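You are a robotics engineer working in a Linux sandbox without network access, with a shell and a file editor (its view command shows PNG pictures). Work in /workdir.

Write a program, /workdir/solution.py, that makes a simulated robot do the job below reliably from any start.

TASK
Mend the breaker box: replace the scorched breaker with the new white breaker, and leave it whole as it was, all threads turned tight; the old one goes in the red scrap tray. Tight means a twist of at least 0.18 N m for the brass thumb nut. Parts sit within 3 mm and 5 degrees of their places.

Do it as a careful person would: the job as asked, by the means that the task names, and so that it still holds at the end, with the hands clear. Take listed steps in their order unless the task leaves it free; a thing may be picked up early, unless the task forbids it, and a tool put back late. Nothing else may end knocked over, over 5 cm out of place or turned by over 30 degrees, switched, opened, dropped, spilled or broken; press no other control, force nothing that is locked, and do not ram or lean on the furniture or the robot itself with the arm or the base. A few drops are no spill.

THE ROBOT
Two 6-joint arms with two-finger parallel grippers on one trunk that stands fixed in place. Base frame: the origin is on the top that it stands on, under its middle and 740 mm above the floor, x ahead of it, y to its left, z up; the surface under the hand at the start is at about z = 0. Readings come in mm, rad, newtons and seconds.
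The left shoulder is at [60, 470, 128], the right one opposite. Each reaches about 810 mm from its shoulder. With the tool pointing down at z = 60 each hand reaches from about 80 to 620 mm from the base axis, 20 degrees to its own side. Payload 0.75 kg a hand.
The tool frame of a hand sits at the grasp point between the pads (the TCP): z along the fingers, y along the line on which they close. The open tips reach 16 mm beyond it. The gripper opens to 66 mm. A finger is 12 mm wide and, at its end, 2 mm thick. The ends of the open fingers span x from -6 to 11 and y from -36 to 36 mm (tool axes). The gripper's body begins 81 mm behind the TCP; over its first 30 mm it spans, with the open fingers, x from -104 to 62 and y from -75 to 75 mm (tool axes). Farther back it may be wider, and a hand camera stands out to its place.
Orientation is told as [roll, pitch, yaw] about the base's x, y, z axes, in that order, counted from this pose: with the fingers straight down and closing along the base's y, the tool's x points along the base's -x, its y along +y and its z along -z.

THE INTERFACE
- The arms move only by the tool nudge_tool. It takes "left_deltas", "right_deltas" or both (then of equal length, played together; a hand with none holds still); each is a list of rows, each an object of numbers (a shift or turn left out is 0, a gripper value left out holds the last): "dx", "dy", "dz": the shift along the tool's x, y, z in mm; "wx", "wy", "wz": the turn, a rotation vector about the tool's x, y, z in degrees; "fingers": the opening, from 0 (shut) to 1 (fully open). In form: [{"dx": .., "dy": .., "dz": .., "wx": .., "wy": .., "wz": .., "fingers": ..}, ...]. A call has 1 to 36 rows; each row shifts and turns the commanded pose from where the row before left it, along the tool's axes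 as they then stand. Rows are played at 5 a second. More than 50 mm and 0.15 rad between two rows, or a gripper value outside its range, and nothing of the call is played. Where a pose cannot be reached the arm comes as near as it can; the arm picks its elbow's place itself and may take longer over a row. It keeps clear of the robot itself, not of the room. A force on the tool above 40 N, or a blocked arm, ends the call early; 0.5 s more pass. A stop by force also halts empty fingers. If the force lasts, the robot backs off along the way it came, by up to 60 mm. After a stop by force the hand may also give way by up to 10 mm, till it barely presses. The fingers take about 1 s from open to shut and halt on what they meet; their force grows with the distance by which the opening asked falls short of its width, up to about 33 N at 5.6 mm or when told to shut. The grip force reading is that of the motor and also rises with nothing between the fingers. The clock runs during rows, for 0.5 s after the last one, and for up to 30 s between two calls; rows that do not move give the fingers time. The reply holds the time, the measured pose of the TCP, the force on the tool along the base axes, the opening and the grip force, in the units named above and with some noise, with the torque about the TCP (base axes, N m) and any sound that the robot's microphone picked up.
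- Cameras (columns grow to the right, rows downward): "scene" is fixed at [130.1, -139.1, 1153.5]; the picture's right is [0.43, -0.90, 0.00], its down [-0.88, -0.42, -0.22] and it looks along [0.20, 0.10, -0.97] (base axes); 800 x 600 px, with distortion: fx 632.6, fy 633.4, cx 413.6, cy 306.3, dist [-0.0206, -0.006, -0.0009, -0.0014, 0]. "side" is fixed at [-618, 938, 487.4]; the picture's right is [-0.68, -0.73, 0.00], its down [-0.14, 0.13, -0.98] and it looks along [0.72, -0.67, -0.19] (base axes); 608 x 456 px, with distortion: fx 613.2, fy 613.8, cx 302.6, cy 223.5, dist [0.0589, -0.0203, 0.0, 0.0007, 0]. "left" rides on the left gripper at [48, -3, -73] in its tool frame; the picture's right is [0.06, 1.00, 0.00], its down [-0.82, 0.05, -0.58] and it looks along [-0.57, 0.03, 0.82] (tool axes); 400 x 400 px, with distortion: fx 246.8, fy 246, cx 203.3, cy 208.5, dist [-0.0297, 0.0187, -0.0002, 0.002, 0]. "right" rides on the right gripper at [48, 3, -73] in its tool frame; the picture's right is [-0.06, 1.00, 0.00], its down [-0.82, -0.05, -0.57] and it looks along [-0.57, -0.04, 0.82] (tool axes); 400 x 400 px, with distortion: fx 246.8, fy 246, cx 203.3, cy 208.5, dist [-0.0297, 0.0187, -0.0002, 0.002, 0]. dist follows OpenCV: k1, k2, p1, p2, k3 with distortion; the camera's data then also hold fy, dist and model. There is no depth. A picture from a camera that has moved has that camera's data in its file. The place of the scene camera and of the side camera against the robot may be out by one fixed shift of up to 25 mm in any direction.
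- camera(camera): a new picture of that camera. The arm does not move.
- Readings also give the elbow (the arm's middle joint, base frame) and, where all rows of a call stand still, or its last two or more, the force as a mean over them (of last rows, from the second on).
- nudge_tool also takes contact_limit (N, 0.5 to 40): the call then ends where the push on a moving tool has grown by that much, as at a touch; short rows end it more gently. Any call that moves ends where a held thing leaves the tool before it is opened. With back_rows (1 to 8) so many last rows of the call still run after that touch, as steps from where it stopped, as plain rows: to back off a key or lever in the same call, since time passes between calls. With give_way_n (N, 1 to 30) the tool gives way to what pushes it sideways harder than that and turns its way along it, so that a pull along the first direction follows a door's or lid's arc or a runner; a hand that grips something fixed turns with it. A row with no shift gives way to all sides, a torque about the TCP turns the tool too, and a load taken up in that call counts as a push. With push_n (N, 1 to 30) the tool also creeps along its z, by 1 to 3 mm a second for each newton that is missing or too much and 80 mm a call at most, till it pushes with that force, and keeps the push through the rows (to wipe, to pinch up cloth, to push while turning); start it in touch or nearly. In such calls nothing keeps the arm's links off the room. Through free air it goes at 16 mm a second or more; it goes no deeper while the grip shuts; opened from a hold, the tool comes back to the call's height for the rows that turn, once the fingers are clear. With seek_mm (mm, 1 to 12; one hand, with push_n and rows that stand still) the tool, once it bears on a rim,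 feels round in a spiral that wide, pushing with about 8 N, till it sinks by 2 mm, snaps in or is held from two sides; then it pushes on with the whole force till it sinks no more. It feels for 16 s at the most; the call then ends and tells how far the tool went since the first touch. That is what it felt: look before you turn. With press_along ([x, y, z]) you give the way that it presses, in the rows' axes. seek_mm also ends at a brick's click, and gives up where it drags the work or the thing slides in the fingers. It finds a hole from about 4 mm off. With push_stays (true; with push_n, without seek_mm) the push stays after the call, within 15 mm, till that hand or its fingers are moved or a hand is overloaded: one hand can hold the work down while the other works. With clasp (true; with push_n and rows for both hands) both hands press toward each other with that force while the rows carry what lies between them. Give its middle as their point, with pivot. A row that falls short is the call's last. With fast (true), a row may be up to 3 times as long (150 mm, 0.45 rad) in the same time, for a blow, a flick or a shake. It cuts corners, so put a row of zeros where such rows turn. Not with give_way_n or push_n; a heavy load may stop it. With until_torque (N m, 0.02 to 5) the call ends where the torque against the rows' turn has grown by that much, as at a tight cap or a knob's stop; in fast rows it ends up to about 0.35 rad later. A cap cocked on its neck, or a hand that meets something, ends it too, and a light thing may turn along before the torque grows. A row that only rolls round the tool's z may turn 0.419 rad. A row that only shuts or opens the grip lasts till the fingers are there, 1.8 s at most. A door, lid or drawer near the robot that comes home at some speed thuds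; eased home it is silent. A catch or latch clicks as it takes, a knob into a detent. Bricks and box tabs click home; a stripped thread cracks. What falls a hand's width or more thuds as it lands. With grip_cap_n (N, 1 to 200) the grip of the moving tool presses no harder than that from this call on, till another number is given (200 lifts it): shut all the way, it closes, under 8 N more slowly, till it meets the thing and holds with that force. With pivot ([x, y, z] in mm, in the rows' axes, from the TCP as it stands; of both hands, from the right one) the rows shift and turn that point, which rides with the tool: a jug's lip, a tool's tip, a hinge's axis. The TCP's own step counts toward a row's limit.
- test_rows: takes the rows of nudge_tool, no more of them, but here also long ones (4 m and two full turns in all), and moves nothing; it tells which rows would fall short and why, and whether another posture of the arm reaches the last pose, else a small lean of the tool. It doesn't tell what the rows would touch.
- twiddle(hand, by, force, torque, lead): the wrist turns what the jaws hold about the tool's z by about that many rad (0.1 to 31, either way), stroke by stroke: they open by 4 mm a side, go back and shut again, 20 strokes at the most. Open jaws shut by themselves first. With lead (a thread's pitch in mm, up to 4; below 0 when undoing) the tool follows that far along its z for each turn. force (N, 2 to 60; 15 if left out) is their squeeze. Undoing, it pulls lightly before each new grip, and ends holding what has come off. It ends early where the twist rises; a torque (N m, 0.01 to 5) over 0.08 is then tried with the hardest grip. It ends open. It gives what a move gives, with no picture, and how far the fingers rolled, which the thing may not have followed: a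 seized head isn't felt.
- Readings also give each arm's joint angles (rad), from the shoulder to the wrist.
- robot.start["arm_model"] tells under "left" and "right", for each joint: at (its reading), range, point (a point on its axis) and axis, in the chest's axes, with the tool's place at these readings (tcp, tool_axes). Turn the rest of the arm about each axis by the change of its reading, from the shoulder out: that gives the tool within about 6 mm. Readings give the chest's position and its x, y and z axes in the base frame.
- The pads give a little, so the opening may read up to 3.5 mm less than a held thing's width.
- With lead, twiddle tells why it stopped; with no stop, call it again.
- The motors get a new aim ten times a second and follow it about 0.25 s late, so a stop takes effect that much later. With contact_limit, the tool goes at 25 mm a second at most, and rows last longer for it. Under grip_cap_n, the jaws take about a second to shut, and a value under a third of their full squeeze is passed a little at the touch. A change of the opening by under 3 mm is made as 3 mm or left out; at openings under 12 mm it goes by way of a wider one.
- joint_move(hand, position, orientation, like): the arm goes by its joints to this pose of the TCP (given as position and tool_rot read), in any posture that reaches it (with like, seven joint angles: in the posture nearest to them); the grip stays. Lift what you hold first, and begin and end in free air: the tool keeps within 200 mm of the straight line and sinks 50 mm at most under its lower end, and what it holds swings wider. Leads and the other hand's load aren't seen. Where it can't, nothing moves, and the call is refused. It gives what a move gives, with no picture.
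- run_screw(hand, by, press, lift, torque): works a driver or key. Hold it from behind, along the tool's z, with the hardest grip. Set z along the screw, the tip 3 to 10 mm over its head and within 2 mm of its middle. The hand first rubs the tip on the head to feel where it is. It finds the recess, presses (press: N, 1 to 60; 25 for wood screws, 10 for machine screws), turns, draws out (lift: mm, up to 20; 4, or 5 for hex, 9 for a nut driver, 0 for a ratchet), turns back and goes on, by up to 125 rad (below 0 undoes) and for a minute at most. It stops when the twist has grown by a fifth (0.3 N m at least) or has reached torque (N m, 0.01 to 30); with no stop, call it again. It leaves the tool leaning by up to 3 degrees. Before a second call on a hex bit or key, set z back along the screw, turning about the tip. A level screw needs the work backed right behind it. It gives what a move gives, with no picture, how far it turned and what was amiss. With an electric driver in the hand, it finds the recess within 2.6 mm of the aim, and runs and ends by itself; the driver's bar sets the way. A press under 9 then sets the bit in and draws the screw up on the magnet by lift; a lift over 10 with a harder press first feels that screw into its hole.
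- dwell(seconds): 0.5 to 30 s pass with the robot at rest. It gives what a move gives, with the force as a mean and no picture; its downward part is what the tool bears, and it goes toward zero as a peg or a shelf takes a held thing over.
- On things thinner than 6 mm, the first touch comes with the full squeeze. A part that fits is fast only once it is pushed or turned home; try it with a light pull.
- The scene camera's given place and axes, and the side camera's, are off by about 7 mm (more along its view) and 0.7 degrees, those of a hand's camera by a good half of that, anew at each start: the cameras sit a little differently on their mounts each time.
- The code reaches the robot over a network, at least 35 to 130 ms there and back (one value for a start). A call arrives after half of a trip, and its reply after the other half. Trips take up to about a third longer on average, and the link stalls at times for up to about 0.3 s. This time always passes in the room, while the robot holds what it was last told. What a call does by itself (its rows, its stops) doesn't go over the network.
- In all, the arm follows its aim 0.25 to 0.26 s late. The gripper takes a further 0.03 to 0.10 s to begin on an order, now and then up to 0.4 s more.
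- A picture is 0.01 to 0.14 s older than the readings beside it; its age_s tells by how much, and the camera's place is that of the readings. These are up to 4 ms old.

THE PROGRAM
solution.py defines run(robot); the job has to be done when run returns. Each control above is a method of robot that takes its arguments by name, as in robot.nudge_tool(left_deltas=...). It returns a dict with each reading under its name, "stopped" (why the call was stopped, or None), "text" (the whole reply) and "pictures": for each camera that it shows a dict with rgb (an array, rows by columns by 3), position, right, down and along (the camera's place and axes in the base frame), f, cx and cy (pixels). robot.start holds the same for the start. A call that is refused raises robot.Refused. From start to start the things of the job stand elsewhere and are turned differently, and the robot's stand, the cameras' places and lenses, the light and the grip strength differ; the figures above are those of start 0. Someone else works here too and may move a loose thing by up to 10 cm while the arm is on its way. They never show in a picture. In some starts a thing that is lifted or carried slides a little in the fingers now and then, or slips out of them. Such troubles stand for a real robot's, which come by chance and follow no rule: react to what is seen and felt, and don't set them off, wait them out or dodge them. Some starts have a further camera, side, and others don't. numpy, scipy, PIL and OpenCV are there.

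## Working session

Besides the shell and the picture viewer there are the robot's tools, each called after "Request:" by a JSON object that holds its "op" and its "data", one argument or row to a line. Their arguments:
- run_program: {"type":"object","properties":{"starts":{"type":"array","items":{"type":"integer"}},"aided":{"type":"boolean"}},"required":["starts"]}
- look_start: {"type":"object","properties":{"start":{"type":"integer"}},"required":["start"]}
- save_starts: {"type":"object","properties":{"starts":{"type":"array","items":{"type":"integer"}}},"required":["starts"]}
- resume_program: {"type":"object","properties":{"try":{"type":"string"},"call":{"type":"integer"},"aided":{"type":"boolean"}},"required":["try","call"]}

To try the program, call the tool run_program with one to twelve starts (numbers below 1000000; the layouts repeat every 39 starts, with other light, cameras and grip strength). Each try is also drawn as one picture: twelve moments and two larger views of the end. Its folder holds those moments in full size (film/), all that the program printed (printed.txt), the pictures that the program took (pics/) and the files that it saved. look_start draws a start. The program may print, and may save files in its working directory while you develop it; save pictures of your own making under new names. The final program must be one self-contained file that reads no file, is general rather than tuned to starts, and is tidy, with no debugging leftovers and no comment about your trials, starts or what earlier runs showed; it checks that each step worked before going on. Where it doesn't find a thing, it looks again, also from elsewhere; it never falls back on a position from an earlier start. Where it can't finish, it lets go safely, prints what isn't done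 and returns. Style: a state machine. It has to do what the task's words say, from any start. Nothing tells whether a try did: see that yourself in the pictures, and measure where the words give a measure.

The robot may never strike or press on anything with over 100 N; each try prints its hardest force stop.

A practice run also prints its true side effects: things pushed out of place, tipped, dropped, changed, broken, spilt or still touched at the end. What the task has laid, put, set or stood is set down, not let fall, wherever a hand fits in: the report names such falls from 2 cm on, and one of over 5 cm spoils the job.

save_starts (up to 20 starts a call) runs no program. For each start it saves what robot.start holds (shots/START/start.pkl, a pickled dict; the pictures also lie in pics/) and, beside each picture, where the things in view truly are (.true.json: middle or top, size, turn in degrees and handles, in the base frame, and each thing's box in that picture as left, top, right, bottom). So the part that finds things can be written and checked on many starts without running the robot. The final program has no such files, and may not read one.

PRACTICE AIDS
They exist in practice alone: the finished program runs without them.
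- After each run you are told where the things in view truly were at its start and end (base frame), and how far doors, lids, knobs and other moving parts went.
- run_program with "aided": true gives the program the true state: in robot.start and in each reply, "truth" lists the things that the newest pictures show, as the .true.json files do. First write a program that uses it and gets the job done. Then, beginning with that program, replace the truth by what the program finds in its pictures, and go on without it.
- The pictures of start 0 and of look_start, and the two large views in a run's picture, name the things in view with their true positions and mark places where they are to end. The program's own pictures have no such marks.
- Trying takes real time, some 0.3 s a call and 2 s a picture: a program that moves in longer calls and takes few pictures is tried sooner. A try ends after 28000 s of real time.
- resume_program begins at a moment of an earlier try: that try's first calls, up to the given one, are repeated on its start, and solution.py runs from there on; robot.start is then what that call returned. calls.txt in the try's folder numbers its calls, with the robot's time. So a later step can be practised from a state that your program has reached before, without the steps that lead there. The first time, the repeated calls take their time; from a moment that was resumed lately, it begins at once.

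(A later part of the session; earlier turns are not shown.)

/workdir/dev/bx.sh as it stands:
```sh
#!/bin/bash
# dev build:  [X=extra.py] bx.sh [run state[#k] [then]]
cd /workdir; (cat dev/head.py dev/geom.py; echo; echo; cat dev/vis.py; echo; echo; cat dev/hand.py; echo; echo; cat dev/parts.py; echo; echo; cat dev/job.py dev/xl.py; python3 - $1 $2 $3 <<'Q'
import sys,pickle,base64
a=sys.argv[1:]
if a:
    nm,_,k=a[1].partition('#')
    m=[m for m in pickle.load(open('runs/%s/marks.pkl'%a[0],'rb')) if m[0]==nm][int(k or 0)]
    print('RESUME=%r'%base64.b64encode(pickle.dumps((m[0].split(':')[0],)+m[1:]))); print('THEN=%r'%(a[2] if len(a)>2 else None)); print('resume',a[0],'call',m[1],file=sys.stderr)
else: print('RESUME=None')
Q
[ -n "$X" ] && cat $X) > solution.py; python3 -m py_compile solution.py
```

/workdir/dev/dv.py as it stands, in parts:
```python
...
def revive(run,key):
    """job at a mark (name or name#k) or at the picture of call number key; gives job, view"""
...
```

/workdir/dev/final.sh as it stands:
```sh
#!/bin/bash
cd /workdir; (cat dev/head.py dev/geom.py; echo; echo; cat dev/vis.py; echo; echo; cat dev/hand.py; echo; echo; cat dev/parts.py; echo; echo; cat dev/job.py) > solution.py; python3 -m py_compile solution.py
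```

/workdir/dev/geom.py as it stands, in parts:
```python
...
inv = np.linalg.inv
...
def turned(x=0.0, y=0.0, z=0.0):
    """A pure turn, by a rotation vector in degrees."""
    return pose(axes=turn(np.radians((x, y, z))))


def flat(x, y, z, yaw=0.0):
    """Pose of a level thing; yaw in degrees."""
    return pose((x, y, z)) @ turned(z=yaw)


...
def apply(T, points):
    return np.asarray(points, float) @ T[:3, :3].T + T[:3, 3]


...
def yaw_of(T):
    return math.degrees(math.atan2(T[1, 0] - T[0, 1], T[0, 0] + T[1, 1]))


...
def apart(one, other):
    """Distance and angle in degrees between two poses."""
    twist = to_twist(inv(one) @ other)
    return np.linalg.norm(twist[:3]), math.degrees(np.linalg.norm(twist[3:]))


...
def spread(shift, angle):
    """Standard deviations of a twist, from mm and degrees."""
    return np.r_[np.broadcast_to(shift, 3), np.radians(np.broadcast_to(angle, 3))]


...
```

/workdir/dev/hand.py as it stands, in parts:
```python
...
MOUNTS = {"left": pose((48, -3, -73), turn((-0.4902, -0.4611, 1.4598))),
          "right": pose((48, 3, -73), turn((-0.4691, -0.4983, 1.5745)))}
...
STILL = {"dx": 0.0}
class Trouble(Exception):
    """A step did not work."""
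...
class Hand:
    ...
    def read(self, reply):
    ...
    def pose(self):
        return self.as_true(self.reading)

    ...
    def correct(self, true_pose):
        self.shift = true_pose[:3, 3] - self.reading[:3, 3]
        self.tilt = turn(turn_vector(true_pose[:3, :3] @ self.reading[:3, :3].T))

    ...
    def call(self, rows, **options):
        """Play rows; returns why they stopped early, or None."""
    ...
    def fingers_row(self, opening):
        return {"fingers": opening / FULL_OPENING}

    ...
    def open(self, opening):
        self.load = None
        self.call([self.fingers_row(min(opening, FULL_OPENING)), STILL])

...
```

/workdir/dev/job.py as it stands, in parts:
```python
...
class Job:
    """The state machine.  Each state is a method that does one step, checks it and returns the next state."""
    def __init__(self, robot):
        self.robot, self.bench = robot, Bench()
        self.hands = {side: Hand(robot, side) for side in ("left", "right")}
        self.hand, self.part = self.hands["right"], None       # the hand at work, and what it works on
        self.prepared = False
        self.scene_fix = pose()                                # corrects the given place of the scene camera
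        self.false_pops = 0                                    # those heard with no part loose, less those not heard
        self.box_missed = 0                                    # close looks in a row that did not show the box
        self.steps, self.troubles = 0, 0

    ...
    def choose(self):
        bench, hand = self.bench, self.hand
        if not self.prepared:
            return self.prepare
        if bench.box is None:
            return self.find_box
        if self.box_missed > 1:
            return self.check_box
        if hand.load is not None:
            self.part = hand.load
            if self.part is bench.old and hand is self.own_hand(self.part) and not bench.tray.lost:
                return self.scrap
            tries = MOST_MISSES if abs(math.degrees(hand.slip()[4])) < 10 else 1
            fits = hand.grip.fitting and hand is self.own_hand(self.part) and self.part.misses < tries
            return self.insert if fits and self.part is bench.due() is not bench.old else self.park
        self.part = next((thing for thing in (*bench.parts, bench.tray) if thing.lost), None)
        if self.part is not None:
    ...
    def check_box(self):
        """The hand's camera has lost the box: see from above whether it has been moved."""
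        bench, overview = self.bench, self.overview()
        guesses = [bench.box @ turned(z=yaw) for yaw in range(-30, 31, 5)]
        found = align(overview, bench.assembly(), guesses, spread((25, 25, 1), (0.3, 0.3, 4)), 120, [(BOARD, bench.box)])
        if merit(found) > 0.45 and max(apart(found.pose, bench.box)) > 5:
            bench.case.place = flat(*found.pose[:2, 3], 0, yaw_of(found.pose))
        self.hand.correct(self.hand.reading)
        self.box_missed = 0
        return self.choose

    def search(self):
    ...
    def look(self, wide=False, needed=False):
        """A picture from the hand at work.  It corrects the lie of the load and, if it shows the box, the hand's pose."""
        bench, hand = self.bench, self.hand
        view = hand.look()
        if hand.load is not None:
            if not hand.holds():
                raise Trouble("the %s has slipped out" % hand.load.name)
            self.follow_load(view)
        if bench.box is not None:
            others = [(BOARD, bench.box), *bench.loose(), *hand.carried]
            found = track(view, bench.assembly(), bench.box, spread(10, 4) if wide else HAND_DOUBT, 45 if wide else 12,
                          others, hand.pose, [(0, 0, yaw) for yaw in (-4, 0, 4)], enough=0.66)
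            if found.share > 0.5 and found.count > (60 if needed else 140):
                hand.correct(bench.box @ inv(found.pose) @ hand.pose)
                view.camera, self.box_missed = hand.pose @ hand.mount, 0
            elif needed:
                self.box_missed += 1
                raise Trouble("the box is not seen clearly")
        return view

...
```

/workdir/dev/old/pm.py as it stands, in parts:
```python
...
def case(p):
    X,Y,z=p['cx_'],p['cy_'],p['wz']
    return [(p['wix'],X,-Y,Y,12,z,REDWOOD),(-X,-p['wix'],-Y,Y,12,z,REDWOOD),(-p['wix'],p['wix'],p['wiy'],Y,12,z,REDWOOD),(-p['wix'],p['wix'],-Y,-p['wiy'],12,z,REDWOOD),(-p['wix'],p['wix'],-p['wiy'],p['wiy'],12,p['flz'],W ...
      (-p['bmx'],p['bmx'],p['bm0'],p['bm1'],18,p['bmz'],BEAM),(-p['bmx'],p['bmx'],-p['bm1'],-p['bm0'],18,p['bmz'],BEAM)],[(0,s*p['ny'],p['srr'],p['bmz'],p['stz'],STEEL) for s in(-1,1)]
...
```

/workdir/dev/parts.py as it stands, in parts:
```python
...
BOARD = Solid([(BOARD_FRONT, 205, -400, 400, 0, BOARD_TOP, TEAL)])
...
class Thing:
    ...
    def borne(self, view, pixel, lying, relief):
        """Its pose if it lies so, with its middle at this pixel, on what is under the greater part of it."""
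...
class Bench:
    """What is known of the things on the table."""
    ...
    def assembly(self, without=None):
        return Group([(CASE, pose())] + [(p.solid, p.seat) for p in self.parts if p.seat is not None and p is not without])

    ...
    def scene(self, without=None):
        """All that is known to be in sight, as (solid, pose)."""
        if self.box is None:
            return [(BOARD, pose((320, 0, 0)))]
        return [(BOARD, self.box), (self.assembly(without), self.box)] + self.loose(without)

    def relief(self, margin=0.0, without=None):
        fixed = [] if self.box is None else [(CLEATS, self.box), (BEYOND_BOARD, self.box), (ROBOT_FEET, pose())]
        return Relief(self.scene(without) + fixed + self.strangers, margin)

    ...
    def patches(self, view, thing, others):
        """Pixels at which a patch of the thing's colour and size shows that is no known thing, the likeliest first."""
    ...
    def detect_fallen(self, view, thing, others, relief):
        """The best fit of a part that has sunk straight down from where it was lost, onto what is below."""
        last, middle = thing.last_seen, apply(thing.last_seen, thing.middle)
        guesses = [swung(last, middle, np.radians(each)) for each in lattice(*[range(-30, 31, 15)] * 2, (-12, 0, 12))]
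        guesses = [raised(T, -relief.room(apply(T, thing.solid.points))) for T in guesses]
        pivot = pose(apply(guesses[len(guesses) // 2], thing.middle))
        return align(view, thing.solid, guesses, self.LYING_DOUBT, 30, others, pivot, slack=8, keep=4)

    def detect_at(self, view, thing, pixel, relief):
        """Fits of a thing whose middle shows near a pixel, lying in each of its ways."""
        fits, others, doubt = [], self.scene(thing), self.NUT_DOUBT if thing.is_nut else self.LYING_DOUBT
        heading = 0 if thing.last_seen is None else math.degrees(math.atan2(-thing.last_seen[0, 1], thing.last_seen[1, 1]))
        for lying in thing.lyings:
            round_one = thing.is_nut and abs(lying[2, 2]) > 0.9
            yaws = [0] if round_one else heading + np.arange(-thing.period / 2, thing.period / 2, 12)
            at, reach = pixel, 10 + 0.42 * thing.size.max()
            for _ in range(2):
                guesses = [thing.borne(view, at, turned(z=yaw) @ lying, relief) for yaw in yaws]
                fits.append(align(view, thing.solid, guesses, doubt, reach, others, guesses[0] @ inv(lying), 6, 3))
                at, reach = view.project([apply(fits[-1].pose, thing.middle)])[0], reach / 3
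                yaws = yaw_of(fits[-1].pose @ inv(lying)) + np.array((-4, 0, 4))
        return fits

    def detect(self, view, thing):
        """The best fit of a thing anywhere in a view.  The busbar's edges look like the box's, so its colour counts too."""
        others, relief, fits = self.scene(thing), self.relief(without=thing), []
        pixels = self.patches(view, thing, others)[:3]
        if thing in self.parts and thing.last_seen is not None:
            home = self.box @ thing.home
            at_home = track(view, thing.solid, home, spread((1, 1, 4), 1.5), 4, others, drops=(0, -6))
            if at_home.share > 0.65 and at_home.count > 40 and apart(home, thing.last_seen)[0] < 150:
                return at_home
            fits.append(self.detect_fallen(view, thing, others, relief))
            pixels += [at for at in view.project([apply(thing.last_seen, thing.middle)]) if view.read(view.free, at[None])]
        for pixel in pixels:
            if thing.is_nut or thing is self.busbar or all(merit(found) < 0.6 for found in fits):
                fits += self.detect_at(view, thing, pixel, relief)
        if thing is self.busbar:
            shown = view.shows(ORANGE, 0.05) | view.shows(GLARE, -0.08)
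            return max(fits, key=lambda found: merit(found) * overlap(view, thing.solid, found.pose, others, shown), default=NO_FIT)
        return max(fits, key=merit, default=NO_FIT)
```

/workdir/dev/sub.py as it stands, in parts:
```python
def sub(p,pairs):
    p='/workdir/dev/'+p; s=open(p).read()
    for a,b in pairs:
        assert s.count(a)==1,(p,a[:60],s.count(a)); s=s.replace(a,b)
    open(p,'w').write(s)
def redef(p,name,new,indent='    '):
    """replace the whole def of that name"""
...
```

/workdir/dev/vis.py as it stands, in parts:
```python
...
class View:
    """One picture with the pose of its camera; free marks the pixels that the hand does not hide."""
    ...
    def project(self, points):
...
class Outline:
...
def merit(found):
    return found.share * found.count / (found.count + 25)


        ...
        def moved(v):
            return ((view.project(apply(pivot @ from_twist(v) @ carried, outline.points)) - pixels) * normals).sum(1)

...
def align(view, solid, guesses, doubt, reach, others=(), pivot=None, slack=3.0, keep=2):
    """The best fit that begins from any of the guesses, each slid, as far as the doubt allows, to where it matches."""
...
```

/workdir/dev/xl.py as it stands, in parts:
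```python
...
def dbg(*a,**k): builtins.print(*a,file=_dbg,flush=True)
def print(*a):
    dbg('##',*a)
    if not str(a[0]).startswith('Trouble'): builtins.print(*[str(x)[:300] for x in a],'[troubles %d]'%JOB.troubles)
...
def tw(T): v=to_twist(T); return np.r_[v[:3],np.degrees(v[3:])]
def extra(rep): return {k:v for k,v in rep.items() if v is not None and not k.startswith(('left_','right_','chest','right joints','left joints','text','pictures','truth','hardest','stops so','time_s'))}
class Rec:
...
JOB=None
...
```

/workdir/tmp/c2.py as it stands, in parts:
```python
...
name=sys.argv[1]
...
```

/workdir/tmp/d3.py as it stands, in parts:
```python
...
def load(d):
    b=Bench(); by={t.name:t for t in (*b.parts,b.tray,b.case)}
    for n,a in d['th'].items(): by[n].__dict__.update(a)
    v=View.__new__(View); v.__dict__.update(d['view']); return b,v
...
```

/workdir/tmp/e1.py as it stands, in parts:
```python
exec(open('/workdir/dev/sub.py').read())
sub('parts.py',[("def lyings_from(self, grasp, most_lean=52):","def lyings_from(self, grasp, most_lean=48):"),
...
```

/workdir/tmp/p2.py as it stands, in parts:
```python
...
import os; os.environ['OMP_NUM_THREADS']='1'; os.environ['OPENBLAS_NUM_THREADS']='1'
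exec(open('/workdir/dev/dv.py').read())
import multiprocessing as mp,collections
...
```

```bash
cd /workdir; cat runs/036_start202/dbg.txt | cut -c1-170; grep -h "detect breaker box" runs/03[24]_*/dbg.txt runs/029*/dbg.txt | awk '{print $5,$6,$(NF-2),$(NF-1),$NF}' | sort | tr '\n' ';' | cut -c1-1800
```

```text
== prepare: 0 t 0.0 shift [0. 0. 0.] [0. 0. 0.]
   ! 1 {'head pan, tilt': [-0.431, 0.822]}
   ! 2 {'head pan, tilt': [-0.431, 0.822]}
   ! 3 {'head pan, tilt': [-0.431, 0.822]}
   ! 4 {'head pan, tilt': [-0.431, 0.822]}
   ! 6 {'head pan, tilt': [-0.431, 0.822]}
   ! 7 {'head pan, tilt': [-0.431, 0.822]}
   ! 9 {'head pan, tilt': [-0.431, 0.822]}
   ! 10 {'head pan, tilt': [-0.431, 0.822]}
   ! 12 {'head pan, tilt': [-0.431, 0.822]}
   ! 13 {'head pan, tilt': [-0.431, 0.822]}
   ! 14 {'head pan, tilt': [-0.431, 0.822]}
   ! 16 {'head pan, tilt': [-0.431, 0.822]}
   ! 17 {'head pan, tilt': [-0.431, 0.822]}
   ! 19 {'head pan, tilt': [-0.431, 0.822]}
   ! 20 {'head pan, tilt': [-0.431, 0.822]}
== find_box: 21 t 22.7 shift [0. 0. 0.] [0. 0. 0.]
   ! 24 {'head pan, tilt': [-0.431, 0.822]}
   ! 25 {'head pan, tilt': [-0.431, 0.822]}
   26 detect breaker box 0.82 358 (array([320.4, -46.7,  53.6]), 2, 1)  2.2s
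   ! 27 {'head pan, tilt': [-0.431, 0.822]}
   ! 28 {'head pan, tilt': [-0.431, 0.822]}
   29 detect breaker box 0.83 370 (array([320. , -46.2,  54.1]), 2, 1)  2.3s
== search:new 29 t 34.4 shift [-0.   0.  -0.9] [ 0.5  0.4 -1.5]
   ! 30 {'head pan, tilt': [-0.431, 0.822]}
   ! 32 {'head pan, tilt': [-0.431, 0.822]}
   ! 33 {'head pan, tilt': [-0.431, 0.822]}
   34 box 0.76 213 [ 2.5 -6.1  0.1  1.2  2.4  2.4] 0.8s
   34 detect new breaker 0.89 307 (array([ 435.2, -207.8,   48.2]), 160, 0) [([434.0, -209.0, 49.0], 69.0, 0)] 7.5s
   ! 35 {'head pan, tilt': [-0.431, 0.822]}
   ! 36 {'head pan, tilt': [-0.431, 0.822]}
   37 box 0.99 67 [ 1.2  1.6  0.4  0.3 -0.3  0.3] 0.1s
   37 detect new breaker 0.90 280 (array([ 434.2, -207.4,   48.2]), 160, 0) [([434.0, -209.0, 49.0], 69.0, 0)] 7.7s
   true [([434.0, -209.0, 49.0], 69.0, 0)]
== search:scrap 37 t 56.4 shift [-2.   6.3  0.2] [ 2.4 -1.2  2.4]
   ! 38 {'head pan, tilt': [-0.431, 0.822]}
   ! 40 {'head pan, tilt': [-0.431, 0.822]}
   ! 41 {'head pan, tilt': [-0.431, 0.822]}
   42 detect scrap tray 1.00 131 (array([ 424.6, -360.3,   28.8]), 1, 0) [([428.0, -365.0, 30.0], -90.0, 0)] 0.8s
   ! 43 {'head pan, tilt': [-0.431, 0.822]}
   ! 44 {'head pan, tilt': [-0.431, 0.822]}
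   45 detect scrap tray 1.00 140 (array([ 425.1, -360.6,   28.5]), 1, 1) [([428.0, -365.0, 30.0], -90.0, 0)] 1.0s
   true [([428.0, -365.0, 30.0], -90.0, 0)]
== unscrew:left 45 t 73.9 shift [-2.   6.3  0.2] [ 2.4 -1.2  2.4]
cpu 26.475973457
0.14 56 -77, 4) 2.2s;0.20 97 8, 13) 2.2s;0.25 114 179, 4) 2.0s;0.27 126 2, 12) 3.5s;0.37 134 1, 4) 4.6s;0.37 188 -2, 1) 1.8s;0.39 156 1, 3) 4.0s;0.46 183 1, 3) 2.2s;0.55 220 -2, 4) 1.7s;0.58 68 94, 1) 1.6s;0.60 235 -179, 1) 3.6s;0.73 382 -2, 1) 1.5s;0.74 244 4, 1) 5.8s;0.74 328 2, 1) 2.1s;0.75 245 4, 1) 6.0s;0.76 355 2, 1) 2.1s;0.78 288 -6, 1) 3.5s;0.79 283 4, 1) 2.4s;0.79 292 -2, 3) 1.8s;0.79 368 -1, 5) 3.1s;0.79 371 -1, 5) 3.2s;0.80 284 4, 1) 3.2s;0.80 299 -1, 1) 4.3s;0.80 300 -1, 5) 5.2s;0.81 355 2, 3) 2.1s;0.82 283 -1, 1) 1.9s;0.82 296 -2, 3) 3.4s;0.82 302 -1, 5) 5.9s;0.82 366 3, 3) 2.2s;0.82 374 1, 3) 2.1s;0.83 305 -1, 1) 1.9s;0.83 308 -5, 2) 1.4s;0.83 377 0, 1) 3.0s;0.83 384 -1, 4) 2.3s;0.84 288 -3, 3) 3.1s;0.84 296 1, 3) 1.6s;0.84 310 -1, 2) 2.0s;0.84 377 2, 3) 1.9s;0.84 382 0, 1) 2.6s;0.84 386 -1, 4) 3.7s;0.84 387 3, 2) 1.8s;0.85 296 -1, 1) 1.9s;0.85 369 1, 1) 2.9s;0.85 381 5, 5) 2.7s;0.85 384 3, 3) 2.1s;0.85 390 -1, 2) 2.1s;0.85 394 -1, 4) 2.5s;0.85 394 -3, 2) 2.9s;0.85 402 -3, 2) 2.9s;0.85 408 2, 3) 1.8s;0.85 453 0, 1) 2.9s;0.86 308 -1, 3) 2.9s;0.86 308 3, 2) 4.0s;0.86 313 -1, 4) 5.4s;0.86 318 -3, 2) 6.3s;0.86 386 5, 5) 2.7s;0.86 391 1, 4) 3.0s;0.86 396 1, 1) 3.2s;0.86 400 2, 3) 2.9s;0.87 291 1, 3) 1.6s;0.87 295 1, 0) 2.6s;0.87 316 1, 0) 3.4s;0.87 317 -1, 4) 4.7s;0.87 327 -3, 2) 5.8s;0.87 394 1, 1) 3.1s;0.87 395 1, 3) 2.1s;0.87 395 1, 4) 3.3s;0.87 401 0, 3) 3.1s;0.87 401 4, 1) 3.0s;0.87 472 0, 1) 3.8s;0.88 307 1, 0) 2.4s;0.88 351 -1, 4) 2.3s;0.88 392 4, 0) 3.3s;0.88 393 0, 3) 2.6s;0.88 406 0, 3) 3.3s;0.88 412 4, 1) 3.3s;0.88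 413 2, 3) 3.5s;0.88 417 3, 4) 2.6s;0.89 329 0, 0) 3.0s;0.89 395 4, 0) 3.1s;0.89 402 0, 3) 3.1s;0.89 418 3, 4) 3.3s;0.91 303 1, 3) 3.9s;0.91 310 -1, 3) 5.2s;
```

```bash
cd /workdir; cat runs/035_start202/pics/034_left.json | cut -c1-600; cat > tmp/f1.py <<'E'
exec(open('/workdir/dev/dv.py').read())
import json
def pic(f):
    d=json.load(open(f+'.json')); d['rgb']=cv2.imread(f+'.png')[...,::-1].copy(); return d
j,v0=revive('036_start202',29)
for n in ('030_left','034_left'):
    p=pic('/workdir/runs/035_start202/pics/'+n); v=View(p); T=v.camera@inv(MOUNTS['left']); v.camera=T@j.hands['left'].mount
    v.free=v0.free.copy()
    b=Bench(); rel=b.relief(without=b.case)
    for px in b.patches(v,b.case,b.scene(b.case))[:3]:
        print(n,px,[('%.2f %d'%(f.share,f.count),round(yaw_of(f.pose))) for f in b.detect_at(v,b.case,px,rel)])
E
python3 tmp/f1.py
```

```text
{"position": [259.8, 69.9, 297.6], "right": [0.8604, 0.5096, -0.0037], "down": [0.419, -0.7032, 0.5745], "along": [0.2902, -0.4959, -0.8186], "f": 246.8, "cx": 203.3, "cy": 208.5, "fy": 246.0, "dist": [-0.0297, 0.0187, -0.0002, 0.002, 0], "model": "radial", "age_s": 0.028}
030_left (np.int64(167), np.int64(112)) [('0.37 175', 3), ('0.82 362', 2)]
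034_left (np.int64(186), np.int64(125)) [('0.35 156', 1), ('0.82 369', 2)]
```

```bash
cd /workdir; ls runs/035_start202/pics/*.png | xargs -n1 basename | sed 's/.png//' | tr '\n' ' '; echo; ls runs/035_start202 runs/035_start202/film | tr '\n' ' '; grep -c camera runs/035_start202/calls.txt; python3 - <<'E'
import json
for n in ('025_scene','026_scene','037_scene','047_scene','030_left','034_left','040_right','044_right','058_right','060_right','068_right'):
    d=json.load(open('/workdir/runs/035_start202/pics/%s.json'%n)); print(n,d['position'],d['along'],d['right'])
E
```

```text
000_left 000_right 000_scene 000_side 006_left 009_left 013_left 018_right 021_right 024_right 025_scene 026_scene 030_left 034_left 037_scene 040_right 044_right 047_scene 050_right 054_right 058_right 060_right 068_right 073_scene 077_right 082_right 087_scene 090_right 096_right 101_scene 104_right 107_right 113_right 118_scene 121_right 123_right 130_right 135_scene 138_right 144_right 148_scene 151_right 153_right 160_right 164_scene 167_right 169_right 176_right 180_scene 183_right 185_right 192_right 196_scene 199_right 201_right 208_right 212_scene 215_right 220_right 225_scene 228_right 233_right 
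runs/035_start202: calls.txt film film.png pics printed.txt solution.py  runs/035_start202/film: 00_0s.png 01_24s.png 02_46s.png 03_86s.png 04_111s.png 05_134s.png 06_161s.png 07_197s.png 08_233s.png 09_283s.png 10_334s.png 11_376s.png 58
025_scene [-67.2, -42.6, 643.8] [0.6187, -0.284, -0.7325] [-0.4172, -0.9088, 0.0]
026_scene [-67.2, -42.6, 643.8] [0.6187, -0.284, -0.7325] [-0.4172, -0.9088, 0.0]
037_scene [-67.2, -42.6, 643.8] [0.6187, -0.284, -0.7325] [-0.4172, -0.9088, 0.0]
047_scene [-67.2, -42.6, 643.8] [0.6187, -0.284, -0.7325] [-0.4172, -0.9088, 0.0]
030_left [279.2, 68.7, 322.1] [0.3139, -0.4681, -0.826] [0.8442, 0.5357, 0.0173]
034_left [259.8, 69.9, 297.6] [0.2902, -0.4959, -0.8186] [0.8604, 0.5096, -0.0037]
040_right [367.8, -236.8, 266.6] [0.4894, 0.3082, -0.8157] [-0.549, 0.8357, -0.0137]
044_right [395.2, -247.3, 239.5] [0.4492, 0.253, -0.8569] [-0.4989, 0.8667, -0.0055]
058_right [327.4, -174.9, 224.8] [0.0067, 0.5335, -0.8458] [-0.9967, 0.0718, 0.0374]
060_right [320.3, -179.5, 190.9] [0.0376, 0.526, -0.8497] [-0.9966, 0.0827, 0.0072]
068_right [318.7, -178.7, 229.0] [0.0419, 0.5354, -0.8436] [-0.9966, 0.0827, 0.0028]
```

```bash
cd /workdir; cat dev/sub.py; cat > tmp/e2.py <<'E'
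exec(open('/workdir/dev/sub.py').read())
redef('parts.py','detect_at','''    def detect_at(self, view, thing, pixel, relief):
        """Fits of a thing whose middle shows near a pixel, lying in each of its ways; rough ones, and these refined either way round."""
        fits, others, doubt = [], self.scene(thing), self.NUT_DOUBT if thing.is_nut else self.LYING_DOUBT
        heading = 0 if thing.last_seen is None else math.degrees(math.atan2(-thing.last_seen[0, 1], thing.last_seen[1, 1]))
        reach = 10 + 0.42 * thing.size.max()

        def attempt(lying, at, yaws, reach):
            guesses = [thing.borne(view, at, turned(z=yaw) @ lying, relief) for yaw in yaws]
            return align(view, thing.solid, guesses, doubt, reach, others, guesses[0] @ inv(lying), 6, 3)

        for lying in thing.lyings:
            period = 12 if thing.is_nut and abs(lying[2, 2]) > 0.9 else thing.period
            rough = attempt(lying, pixel, heading + np.arange(-period / 2, period / 2, 12), reach)
            at, yaws = view.project([apply(rough.pose, thing.middle)])[0], yaw_of(rough.pose @ inv(lying)) + np.array((-4, 0, 4))
            fits += [rough] + [attempt(lying, at, yaws + spin, reach / 3) for spin in range(0, period, 180)]
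        return fits
''',4)
sub('job.py',[("""        if self.box_missed > 1:
            return self.check_box
""","""        if self.box_missed > 1:
            return self.check_box
"""),
("""        self.box_missed = 0                                    # close looks in a row that did not show the box
""","""        self.box_missed, self.box_checked = 0, False           # close looks in a row that did not show the box
"""),
("""        \"\"\"The hand's camera has lost the box: see from above whether it has been moved.\"\"\"
        bench, overview = self.bench, self.overview()
        guesses = [bench.box @ turned(z=yaw) for yaw in range(-30, 31, 5)]
        found = align(overview, bench.assembly(), guesses, spread((25, 25, 1), (0.3, 0.3, 4)), 120, [(BOARD, bench.box)])
        if merit(found) > 0.45 and max(apart(found.pose, bench.box)) > 5:
            bench.case.place = flat(*found.pose[:2, 3], 0, yaw_of(found.pose))
        self.hand.correct(self.hand.reading)
        self.box_missed = 0
        return self.choose
""","""        \"\"\"The hand's camera has lost the box: see from above whether it has been moved; if that was no help, seek it anew.\"\"\"
        bench, overview = self.bench, self.overview()
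        bench.case.solid = bench.assembly()
        guesses = [bench.box @ turned(z=yaw) for yaw in range(-30, 31, 5)]
        found = align(overview, bench.case.solid, guesses, spread((25, 25, 1), (0.3, 0.3, 4)), 120, [(BOARD, bench.box)])
        if self.box_checked and self.hand.load is None:
            bench.case.place, self.scene_fix = None, pose()
        elif merit(found) > 0.45 and max(apart(found.pose, bench.box)) > 5:
            bench.case.place = flat(*found.pose[:2, 3], 0, yaw_of(found.pose))
        self.hand.correct(self.hand.reading)
        self.box_missed, self.box_checked = 0, bench.box is not None
        return self.choose
"""),
("view.camera, self.box_missed = hand.pose @ hand.mount, 0","view.camera, self.box_missed, self.box_checked = hand.pose @ hand.mount, 0, False")])
E
python3 tmp/e2.py; python3 tmp/f1.py
```

```text
def sub(p,pairs):
    p='/workdir/dev/'+p; s=open(p).read()
    for a,b in pairs:
        assert s.count(a)==1,(p,a[:60],s.count(a)); s=s.replace(a,b)
    open(p,'w').write(s)
def redef(p,name,new,indent='    '):
    """replace the whole def of that name"""
    import re
    p='/workdir/dev/'+p; s=open(p).read()
    m=re.search(r'^%sdef %s\(.*?(?=^(?:%s(?:def |@|# ----)|\S)|\Z)'%(indent,name,indent),s,re.S|re.M) if indent else re.search(r'^def %s\(.*?(?=^\S|\Z)(?<=\n)'%name,s[:],re.S|re.M)
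    assert m,name
    old=m.group(0); tail=old[len(old.rstrip('\n')):]
    s=s[:m.start()]+(new.strip('\n')+tail if new else '')+s[m.end():]; open(p,'w').write(s)
030_left (np.int64(167), np.int64(112)) [('0.37 175', 3), ('0.82 362', 2)]
034_left (np.int64(186), np.int64(125)) [('0.35 156', 1), ('0.82 369', 2)]Traceback (most recent call last):
  File "/workdir/tmp/e2.py", line 2, in <module>
    redef('parts.py','detect_at','''    def detect_at(self, view, thing, pixel, relief):
    ~~~~~^^^^^^^^^^^^^^^^^^^^^^^^^^^^^^^^^^^^^^^^^^^^^^^^^^^^^^^^^^^^^^^^^^^^^^^^^^^^^^^
            """Fits of a thing whose middle shows near a pixel, lying in each of its ways; rough ones, and these refined either way round."""
            ^^^^^^^^^^^^^^^^^^^^^^^^^^^^^^^^^^^^^^^^^^^^^^^^^^^^^^^^^^^^^^^^^^^^^^^^^^^^^^^^^^^^^^^^^^^^^^^^^^^^^^^^^^^^^^^^^^^^^^^^^^^^^^^^^
    ...<13 lines>...
            return fits
            ^^^^^^^^^^^
    ''',4)
    ^^^^^^
  File "<string>", line 11, in redef
AssertionError: detect_at
```

```bash
cd /workdir; sed -i "s/^''',4)/''')/; s/bench.case.place, self.scene_fix = None, pose()/bench.case.lose(bench.box)/" tmp/e2.py; cat >> tmp/e2.py <<'E'
sub('parts.py',[("""            fits.append(self.detect_fallen(view, thing, others, relief))
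            pixels +=""","""            fits.append(self.detect_fallen(view, thing, others, relief))
        if thing.last_seen is not None:
            pixels +=""")])
E
python3 tmp/e2.py; python3 tmp/f1.py; grep -n "scene_fix" dev/job.py
```

```text
030_left (np.int64(167), np.int64(112)) [('0.37 175', 3), ('0.82 362', 2), ('0.58 227', -178)]
034_left (np.int64(186), np.int64(125)) [('0.35 156', 1), ('0.82 369', 2), ('0.51 224', -178)]
31:        self.scene_fix = pose()                                # corrects the given place of the scene camera
114:            self.scene_fix = bench.box @ inv(above.pose)
407:        view.camera = self.scene_fix @ view.camera
```

```bash
cd /workdir; sed -i 's/self.scene_fix = bench.box @ inv(above.pose)$/self.scene_fix = bench.box @ inv(above.pose) @ self.scene_fix/' dev/job.py; for r in 024 025 026 029 033 034; do echo "$r: $(cat runs/${r}_*/dbg.txt | grep '^## Trouble' | sed 's/## Trouble: the //; s/hand was stopped.*held thing.*/slip/' | cut -c1-40 | sort | uniq -c | tr -s ' ' | tr '\n' ';')"; done; awk '/== insert:cover/,/== press_home:cover/' runs/034_start129/dbg.txt | grep -v "head pan" | cut -c1-150; awk '/== insert:new/,/== press_home:new/' runs/033_start132/dbg.txt | grep -v "head pan"| cut -c1-150
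```

```text
024:  3 cover does not go into its place.; 6 cover is not where it was.; 8 cover was not found.; 9 right hand does not get to its goal.; 1 right hand was stopped: stopped in row 1; 1 right hand was stopped: stopped in row 4; 3 right slip;
025:  2 busbar cannot be gripped as it lies.; 1 busbar does not go into its place.; 4 busbar is not where it was.; 5 cover does not go into its place.; 2 cover is not where it was.; 2 left thumb nut is not where it was.; 1 new breaker is not where it was.; 1 right slip;
026:  2 cover is not where it was.; 1 left hand was stopped: left hand out of ; 1 left slip; 1 right hand does not get to its goal.; 3 right slip; 1 right thumb nut is not where it was.;
029:  20 busbar cannot be gripped as it lies.; 1 busbar is not in its place.; 3 busbar was not found.; 1 cover does not go into its place.; 1 left slip; 1 right thumb nut does not come up.;
033:  1 left thumb nut is not where it was.; 1 new breaker does not go into its place.; 1 right slip;
034:  1 cover does not go into its place.; 1 left thumb nut is not where it was.; 1 right slip;
== insert:cover 395 t 610.4 shift [-0.4 -0.   0.5] [3.2 3.3 0.6]
   398 cover 0.89 47 [-0.  0. -0. -0. -0.  0.] 0.1s
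   398 box 0.83 268 [-0.4 -1.9  1.3  0.5  0.1  0.3] 0.2s
   400 cover 0.87 46 [ 0.   0.  -0.1 -0.   0.   0. ] 0.5s
   400 cover 0.89 47 [ 0.  -0.2 -0.2  0.3  0.1  0. ] 0.0s
   400 box 0.84 209 [ 0.6 -0.5  0.1 -0.4 -0.2 -0.5] 0.1s
   402 cover 0.85 45 [ 0.  0. -0. -0.  0.  0.] 0.5s
   402 cover 0.83 44 [ 0.  -0.2 -0.2  0.3  0.1  0. ] 0.0s
   402 box 0.84 219 [-0.5  0.2 -0.2  0.2 -0.1 -0.1] 0.1s
   405 cover 0.79 42 [ 0.  0.  0. -0.  0.  0.] 0.5s
   405 cover 0.81 43 [ 0.  -0.2 -0.1  0.3  0.1  0.1] 0.0s
   405 box 0.85 189 [ 0.4 -0.2  0.2 -0.3 -0.  -0. ] 0.2s
   407 cover 0.85 45 [ 0.  0. -0. -0.  0.  0.] 0.8s
   407 cover 0.85 45 [-0.  -0.2 -0.2  0.3  0.1  0.1] 0.1s
   407 box 0.84 173 [ 0.2  0.1 -1.1 -0.4  0.1 -0.1] 0.2s
   sink False 3 [-0.4 -0.1 27.2  0.   0.1 -0.1] [ 0.2  1.1 18.9 -0.1 -0.1  0.3] [-1.6 -2.   8.9]
## Trouble: the cover does not go into its place.
   true [([320.0, -44.0, 99.0], -90.0, 0)]
== recover:cover 412 t 628.1 shift [-2.6  0.2  0.9] [3.1 2.9 0.1]
   true [([321.0, -43.0, 126.0], -89.0, 1)]
== insert:cover 414 t 631.1 shift [-2.6  0.2  0.9] [3.1 2.9 0.1]
   417 cover 0.45 24 [-0.  -0.  -1.4  0.  -0.  -0. ] 0.7s
   417 cover 0.81 44 [ 0.1 -0.3 -0.7  1.  -0.4  0. ] 0.1s
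   417 box 0.92 287 [-0.   0.7  0.6  0.9  0.   0.6] 0.2s
   419 cover 0.81 44 [-0.   0.   0.1 -0.  -0.   0. ] 0.6s
   419 cover 0.87 46 [ 0.  -0.2  0.3  0.8 -0.2 -0. ] 0.1s
   419 box 0.86 258 [-0.  -0.6  0.6 -0.2 -0.  -0.3] 0.2s
   421 cover 0.78 42 [-0.  0.  0. -0. -0.  0.] 0.5s
   421 cover 0.81 44 [-0.  -0.3  0.2  0.8 -0.2  0. ] 0.0s
   421 box 0.83 211 [-0.1 -0.4  0.2 -0.  -0.1 -0.2] 0.1s
   423 cover 0.87 47 [-0.  0.  0. -0. -0.  0.] 0.6s
   423 cover 0.87 47 [-0.  -0.2  0.2  0.7 -0.2  0. ] 0.1s
   423 box 0.86 186 [ 0.4  0.2 -1.  -0.4 -0.  -0.1] 0.1s
   429 cover 0.65 35 [-0.  0. -0. -0. -0.  0.] 0.5s
   429 cover 0.83 44 [-0.1 -0.2  0.3  0.6 -0.2  0. ] 0.1s
   429 box 0.84 168 [ 0.1  0.3  0.1 -0.2  0.1 -0. ] 0.2s
   sink True 7 [ 0.4 -0.4 30.2 -0.2  0.6  0.3] [-1.1 -0.7  2.8 -0.4 -0.3  0.4] [-0.3 -0.1  2.6]
   true [([317.0, -46.0, 69.0], -90.0, 1)]
== press_home:cover 441 t 654.3 shift [-2.4  0.6  1.3] [3.1 2.9 0.2]
== insert:new 327 t 517.8 shift [-4.3  6.7  0.7] [ 1.   2.6 -0.9]
   330 new breaker 0.75 176 [-0. -0. -0.  0. -0.  0.] 0.1s
   330 box 0.86 311 [ 5.9 -4.4  1.8  0.   1.   0.9] 1.1s
   332 new breaker 0.75 176 [-0. -0.  0.  0.  0.  0.] 0.1s
   332 box 0.83 332 [ 0.4 -0.2 -0.1  0.  -0.3  0. ] 0.2s
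   334 new breaker 0.76 178 [-0. -0.  0.  0.  0.  0.] 0.1s
   334 box 0.84 334 [-0.6  0.1 -0.1  0.   0.1  0. ] 0.2s
   336 new breaker 0.74 174 [-0. -0. -0.  0.  0.  0.] 0.2s
   336 box 0.84 332 [ 0.  -0.2  0.1 -0.   0.  -0.1] 0.2s
   338 new breaker 0.74 172 [-0. -0.  0.  0.  0. -0.] 0.1s
   338 box 0.82 323 [ 0.4  0.3 -0.4 -0.1 -0.   0. ] 0.2s
   sink False 4 [-0.1 -0.3 79.   0.1 -0.1 -0.1] [ 1.3  1.6 65.6 -0.1 -0.  -0.1] [ 2.1  5.9 10.1]
   ! 343 {'stopped': 'stopped in row 8 (right hand): it sank and bears again, or is held from two sides; the commanded pose is now the measured one', 
   push 6 {'seek_mm': 2} d [-5.9 -0.8 -6. ] F [2.1 3.5 3.6] at [-4.7  0.2 59.6 -0.5  0.1 -0.6]
   sink False 1 [-4.7  0.2 59.6 -0.5  0.1 -0.6] [-4.4 -0.1 59.6 -0.5  0.2 -0.2] [-12.  -16.4   9.2]
## Trouble: the new breaker does not go into its place.
   true [([318.0, -49.0, 133.0], -91.0, 1)]
== recover:new 345 t 549.6 shift [0.2 0.6 2.3] [ 0.1  2.6 -0. ]
   true [([318.0, -49.0, 129.0], -91.0, 1)]
== insert:new 346 t 551.0 shift [0.2 0.6 2.3] [ 0.1  2.6 -0. ]
   350 new breaker 0.73 173 [ 0.  -0.   5.3 -0.   0.   0. ] 0.1s
   350 new breaker 0.80 191 [ 0.1 -0.1  5.3  0.2  0.1  0.2] 0.1s
   350 box 0.83 333 [ 0.6 -0.   0.4  0.1 -0.1  0.1] 0.3s
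   352 new breaker 0.80 192 [-0.  0.  0.  0.  0.  0.] 0.1s
   352 box 0.82 327 [-0.2  0.1  0.1  0.   0.  -0. ] 0.2s
   353 new breaker 0.80 192 [ 0. -0.  0.  0.  0.  0.] 0.1s
   353 box 0.83 328 [-0.1 -0.   0.1 -0.   0.   0. ] 0.2s
   355 new breaker 0.81 193 [ 0.  0. -0.  0.  0.  0.] 0.2s
   355 box 0.85 338 [-0.2 -0.4 -0.3 -0.  -0.   0. ] 0.2s
   360 new breaker 0.81 193 [ 0.  0. -0. -0.  0.  0.] 0.1s
   360 box 0.82 326 [-0.   0.   0.1  0.   0.  -0.1] 0.2s
   374 new breaker 0.76 169 [-0. -0.  0.  0. -0. -0.] 0.1s
   374 box 0.80 366 [-0.7  0.5  0.1  0.   0.2 -0.2] 0.2s
   383 new breaker 0.77 150 [-0.  -0.  -0.2  0.  -0.  -0. ] 0.1s
   383 box 0.83 456 [-0.7 -0.1 -0.1  0.1  0.  -0.3] 0.2s
   sink True 25 [-0.2 -0.3 77.   0.1  0.2  0. ] [ 0.2  0.1  2.3 -0.4  0.5 -0.3] [-0.1  1.3  2.2]
   true [([318.0, -45.0, 59.0], -90.0, 1)]
== press_home:new 385 t 580.4 shift [0.1 1.9 2.6] [-0.1  2.5 -0.5]
```

```bash
cd /workdir; for f in runs/0[12][0-9]_*/dbg.txt runs/03*/dbg.txt; do awk -v f=$(echo $f | cut -d/ -f2) '/^== /{st=$2} /held thing left|has slipped out/ && /^##/{s=1; w=st} s && /^   true/{ if(st ~ /recover/){print f, w, $0; s=0} }' $f; done | sed 's/\.0//g; s/   true//' | cut -c1-130
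```

```text
021_start10 insert:new  [([456, -148, 49], -16, 0)]
021_start11 lift:cover  [([318, -44, 67], -90, 0)]
022_start11 insert:cover  [([79, -185, 24], -89, 0)]
022_start17 insert:cover  [([66, -201, 24], -87, 0)]
022_start17 insert:right  [([323, 106, 20], -42, 0), ([318, -199, 22], 37, 44)]
022_start22 insert:left  [([323, 110, 22], 27, 44), ([317, -126, 81], 26, 0)]
023_start27 park:cover  [([285, -45, 79], -87, 18)]
023_start36 park:right  [([320, 118, 20], 27, 0), ([282, -124, 81], 162, 180)]
023_start36 lift:right  [([320, 118, 20], 27, 0), ([375, -216, 20], 155, 180)]
024_start32 insert:cover  [([73, -189, 24], -97, 0)]
024_start36 insert:cover  [([59, -174, 24], -102, 0)]
024_start4 insert:cover  [([45, -204, 24], -95, 0)]
025_start74 lift:scorched  [([317, -46, 58], -90, 0)]
026_start100 insert:left  [([322, 120, 20], 7, 0), ([317, -127, 81], -68, 0)]
026_start89 insert:right  [([318, 113, 20], 20, 0), ([322, -241, 20], 82, 180)]
026_start97 insert:right  [([321, 114, 20], 20, 0), ([373, -192, 23], 161, 48)]
026_start97 insert:right  [([321, 114, 20], 20, 0), ([226, -172, 20], -37, 0)]
029_start120 lift:left  [([311, 119, 20], 31, 0), ([317, -127, 81], -35, 0)]
031_start119 insert:busbar  [([177, -17, 9], -83, 53)]
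032_start132 lift:cover  [([319, -45, 67], -90, 0)]
033_start132 insert:cover  [([53, -208, 24], -79, 0)]
034_start134 lift:new  [([466, -121, 49], -110, 0)]
```

```bash
cd /workdir; cat > tmp/x_drop.py <<'E'
# dev only: drop loads on purpose to exercise the recovery
_follow=Hand.follow; PLAN=None
EVENTS=[('left','park'),('right','park'),('left','insert'),('right','insert'),('cover','park'),('cover','insert'),('busbar','park'),('busbar','insert'),('scorched','scrap'),('new','insert')]
WEIGHT=np.array([2,2,2,2,1.5,1.5,1,1,1,1.])
_step=Job.step; CUR=[None]
def _sp(self,state):
    CUR[0]=state.__name__; return _step(self,state)
Job.step=_sp
def _f(self,way,*a,**k):
    global PLAN
    if PLAN is None:
        rng=np.random.default_rng(int(abs(sum(JOB.robot.start['left_joint angles'])+sum(JOB.robot.start['right_position']))*1000))
        PLAN={EVENTS[i]:int(rng.integers(3,13)) for i in rng.choice(len(EVENTS),3,replace=False,p=WEIGHT/WEIGHT.sum())}; dbg('PLAN',PLAN)
    key=self.load and (self.load.name.split()[0],CUR[0])
    if key in PLAN and way is not None:
        if PLAN[key]<=len(way):
            _follow(self,way[:PLAN.pop(key)],free=False)
            self.call([self.fingers_row(min(66,self.width+8)),STILL,STILL,self.fingers_row(0),STILL])
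            dbg('DROP',key,self.pose[:3,3]); raise Trouble('injected: held thing left tool')
        PLAN[key]-=len(way)
    return _follow(self,way,*a,**k)
Hand.follow=_f
E
sed -i "s/return {k:v for k,v in rep.items() if v is not None and not k.startswith(('left_'/return {k:v for k,v in rep.items() if v is not None and not k.startswith(('head pan','left_'/" dev/xl.py; X=tmp/x_drop.py dev/bx.sh
```

```text
(no output)
```

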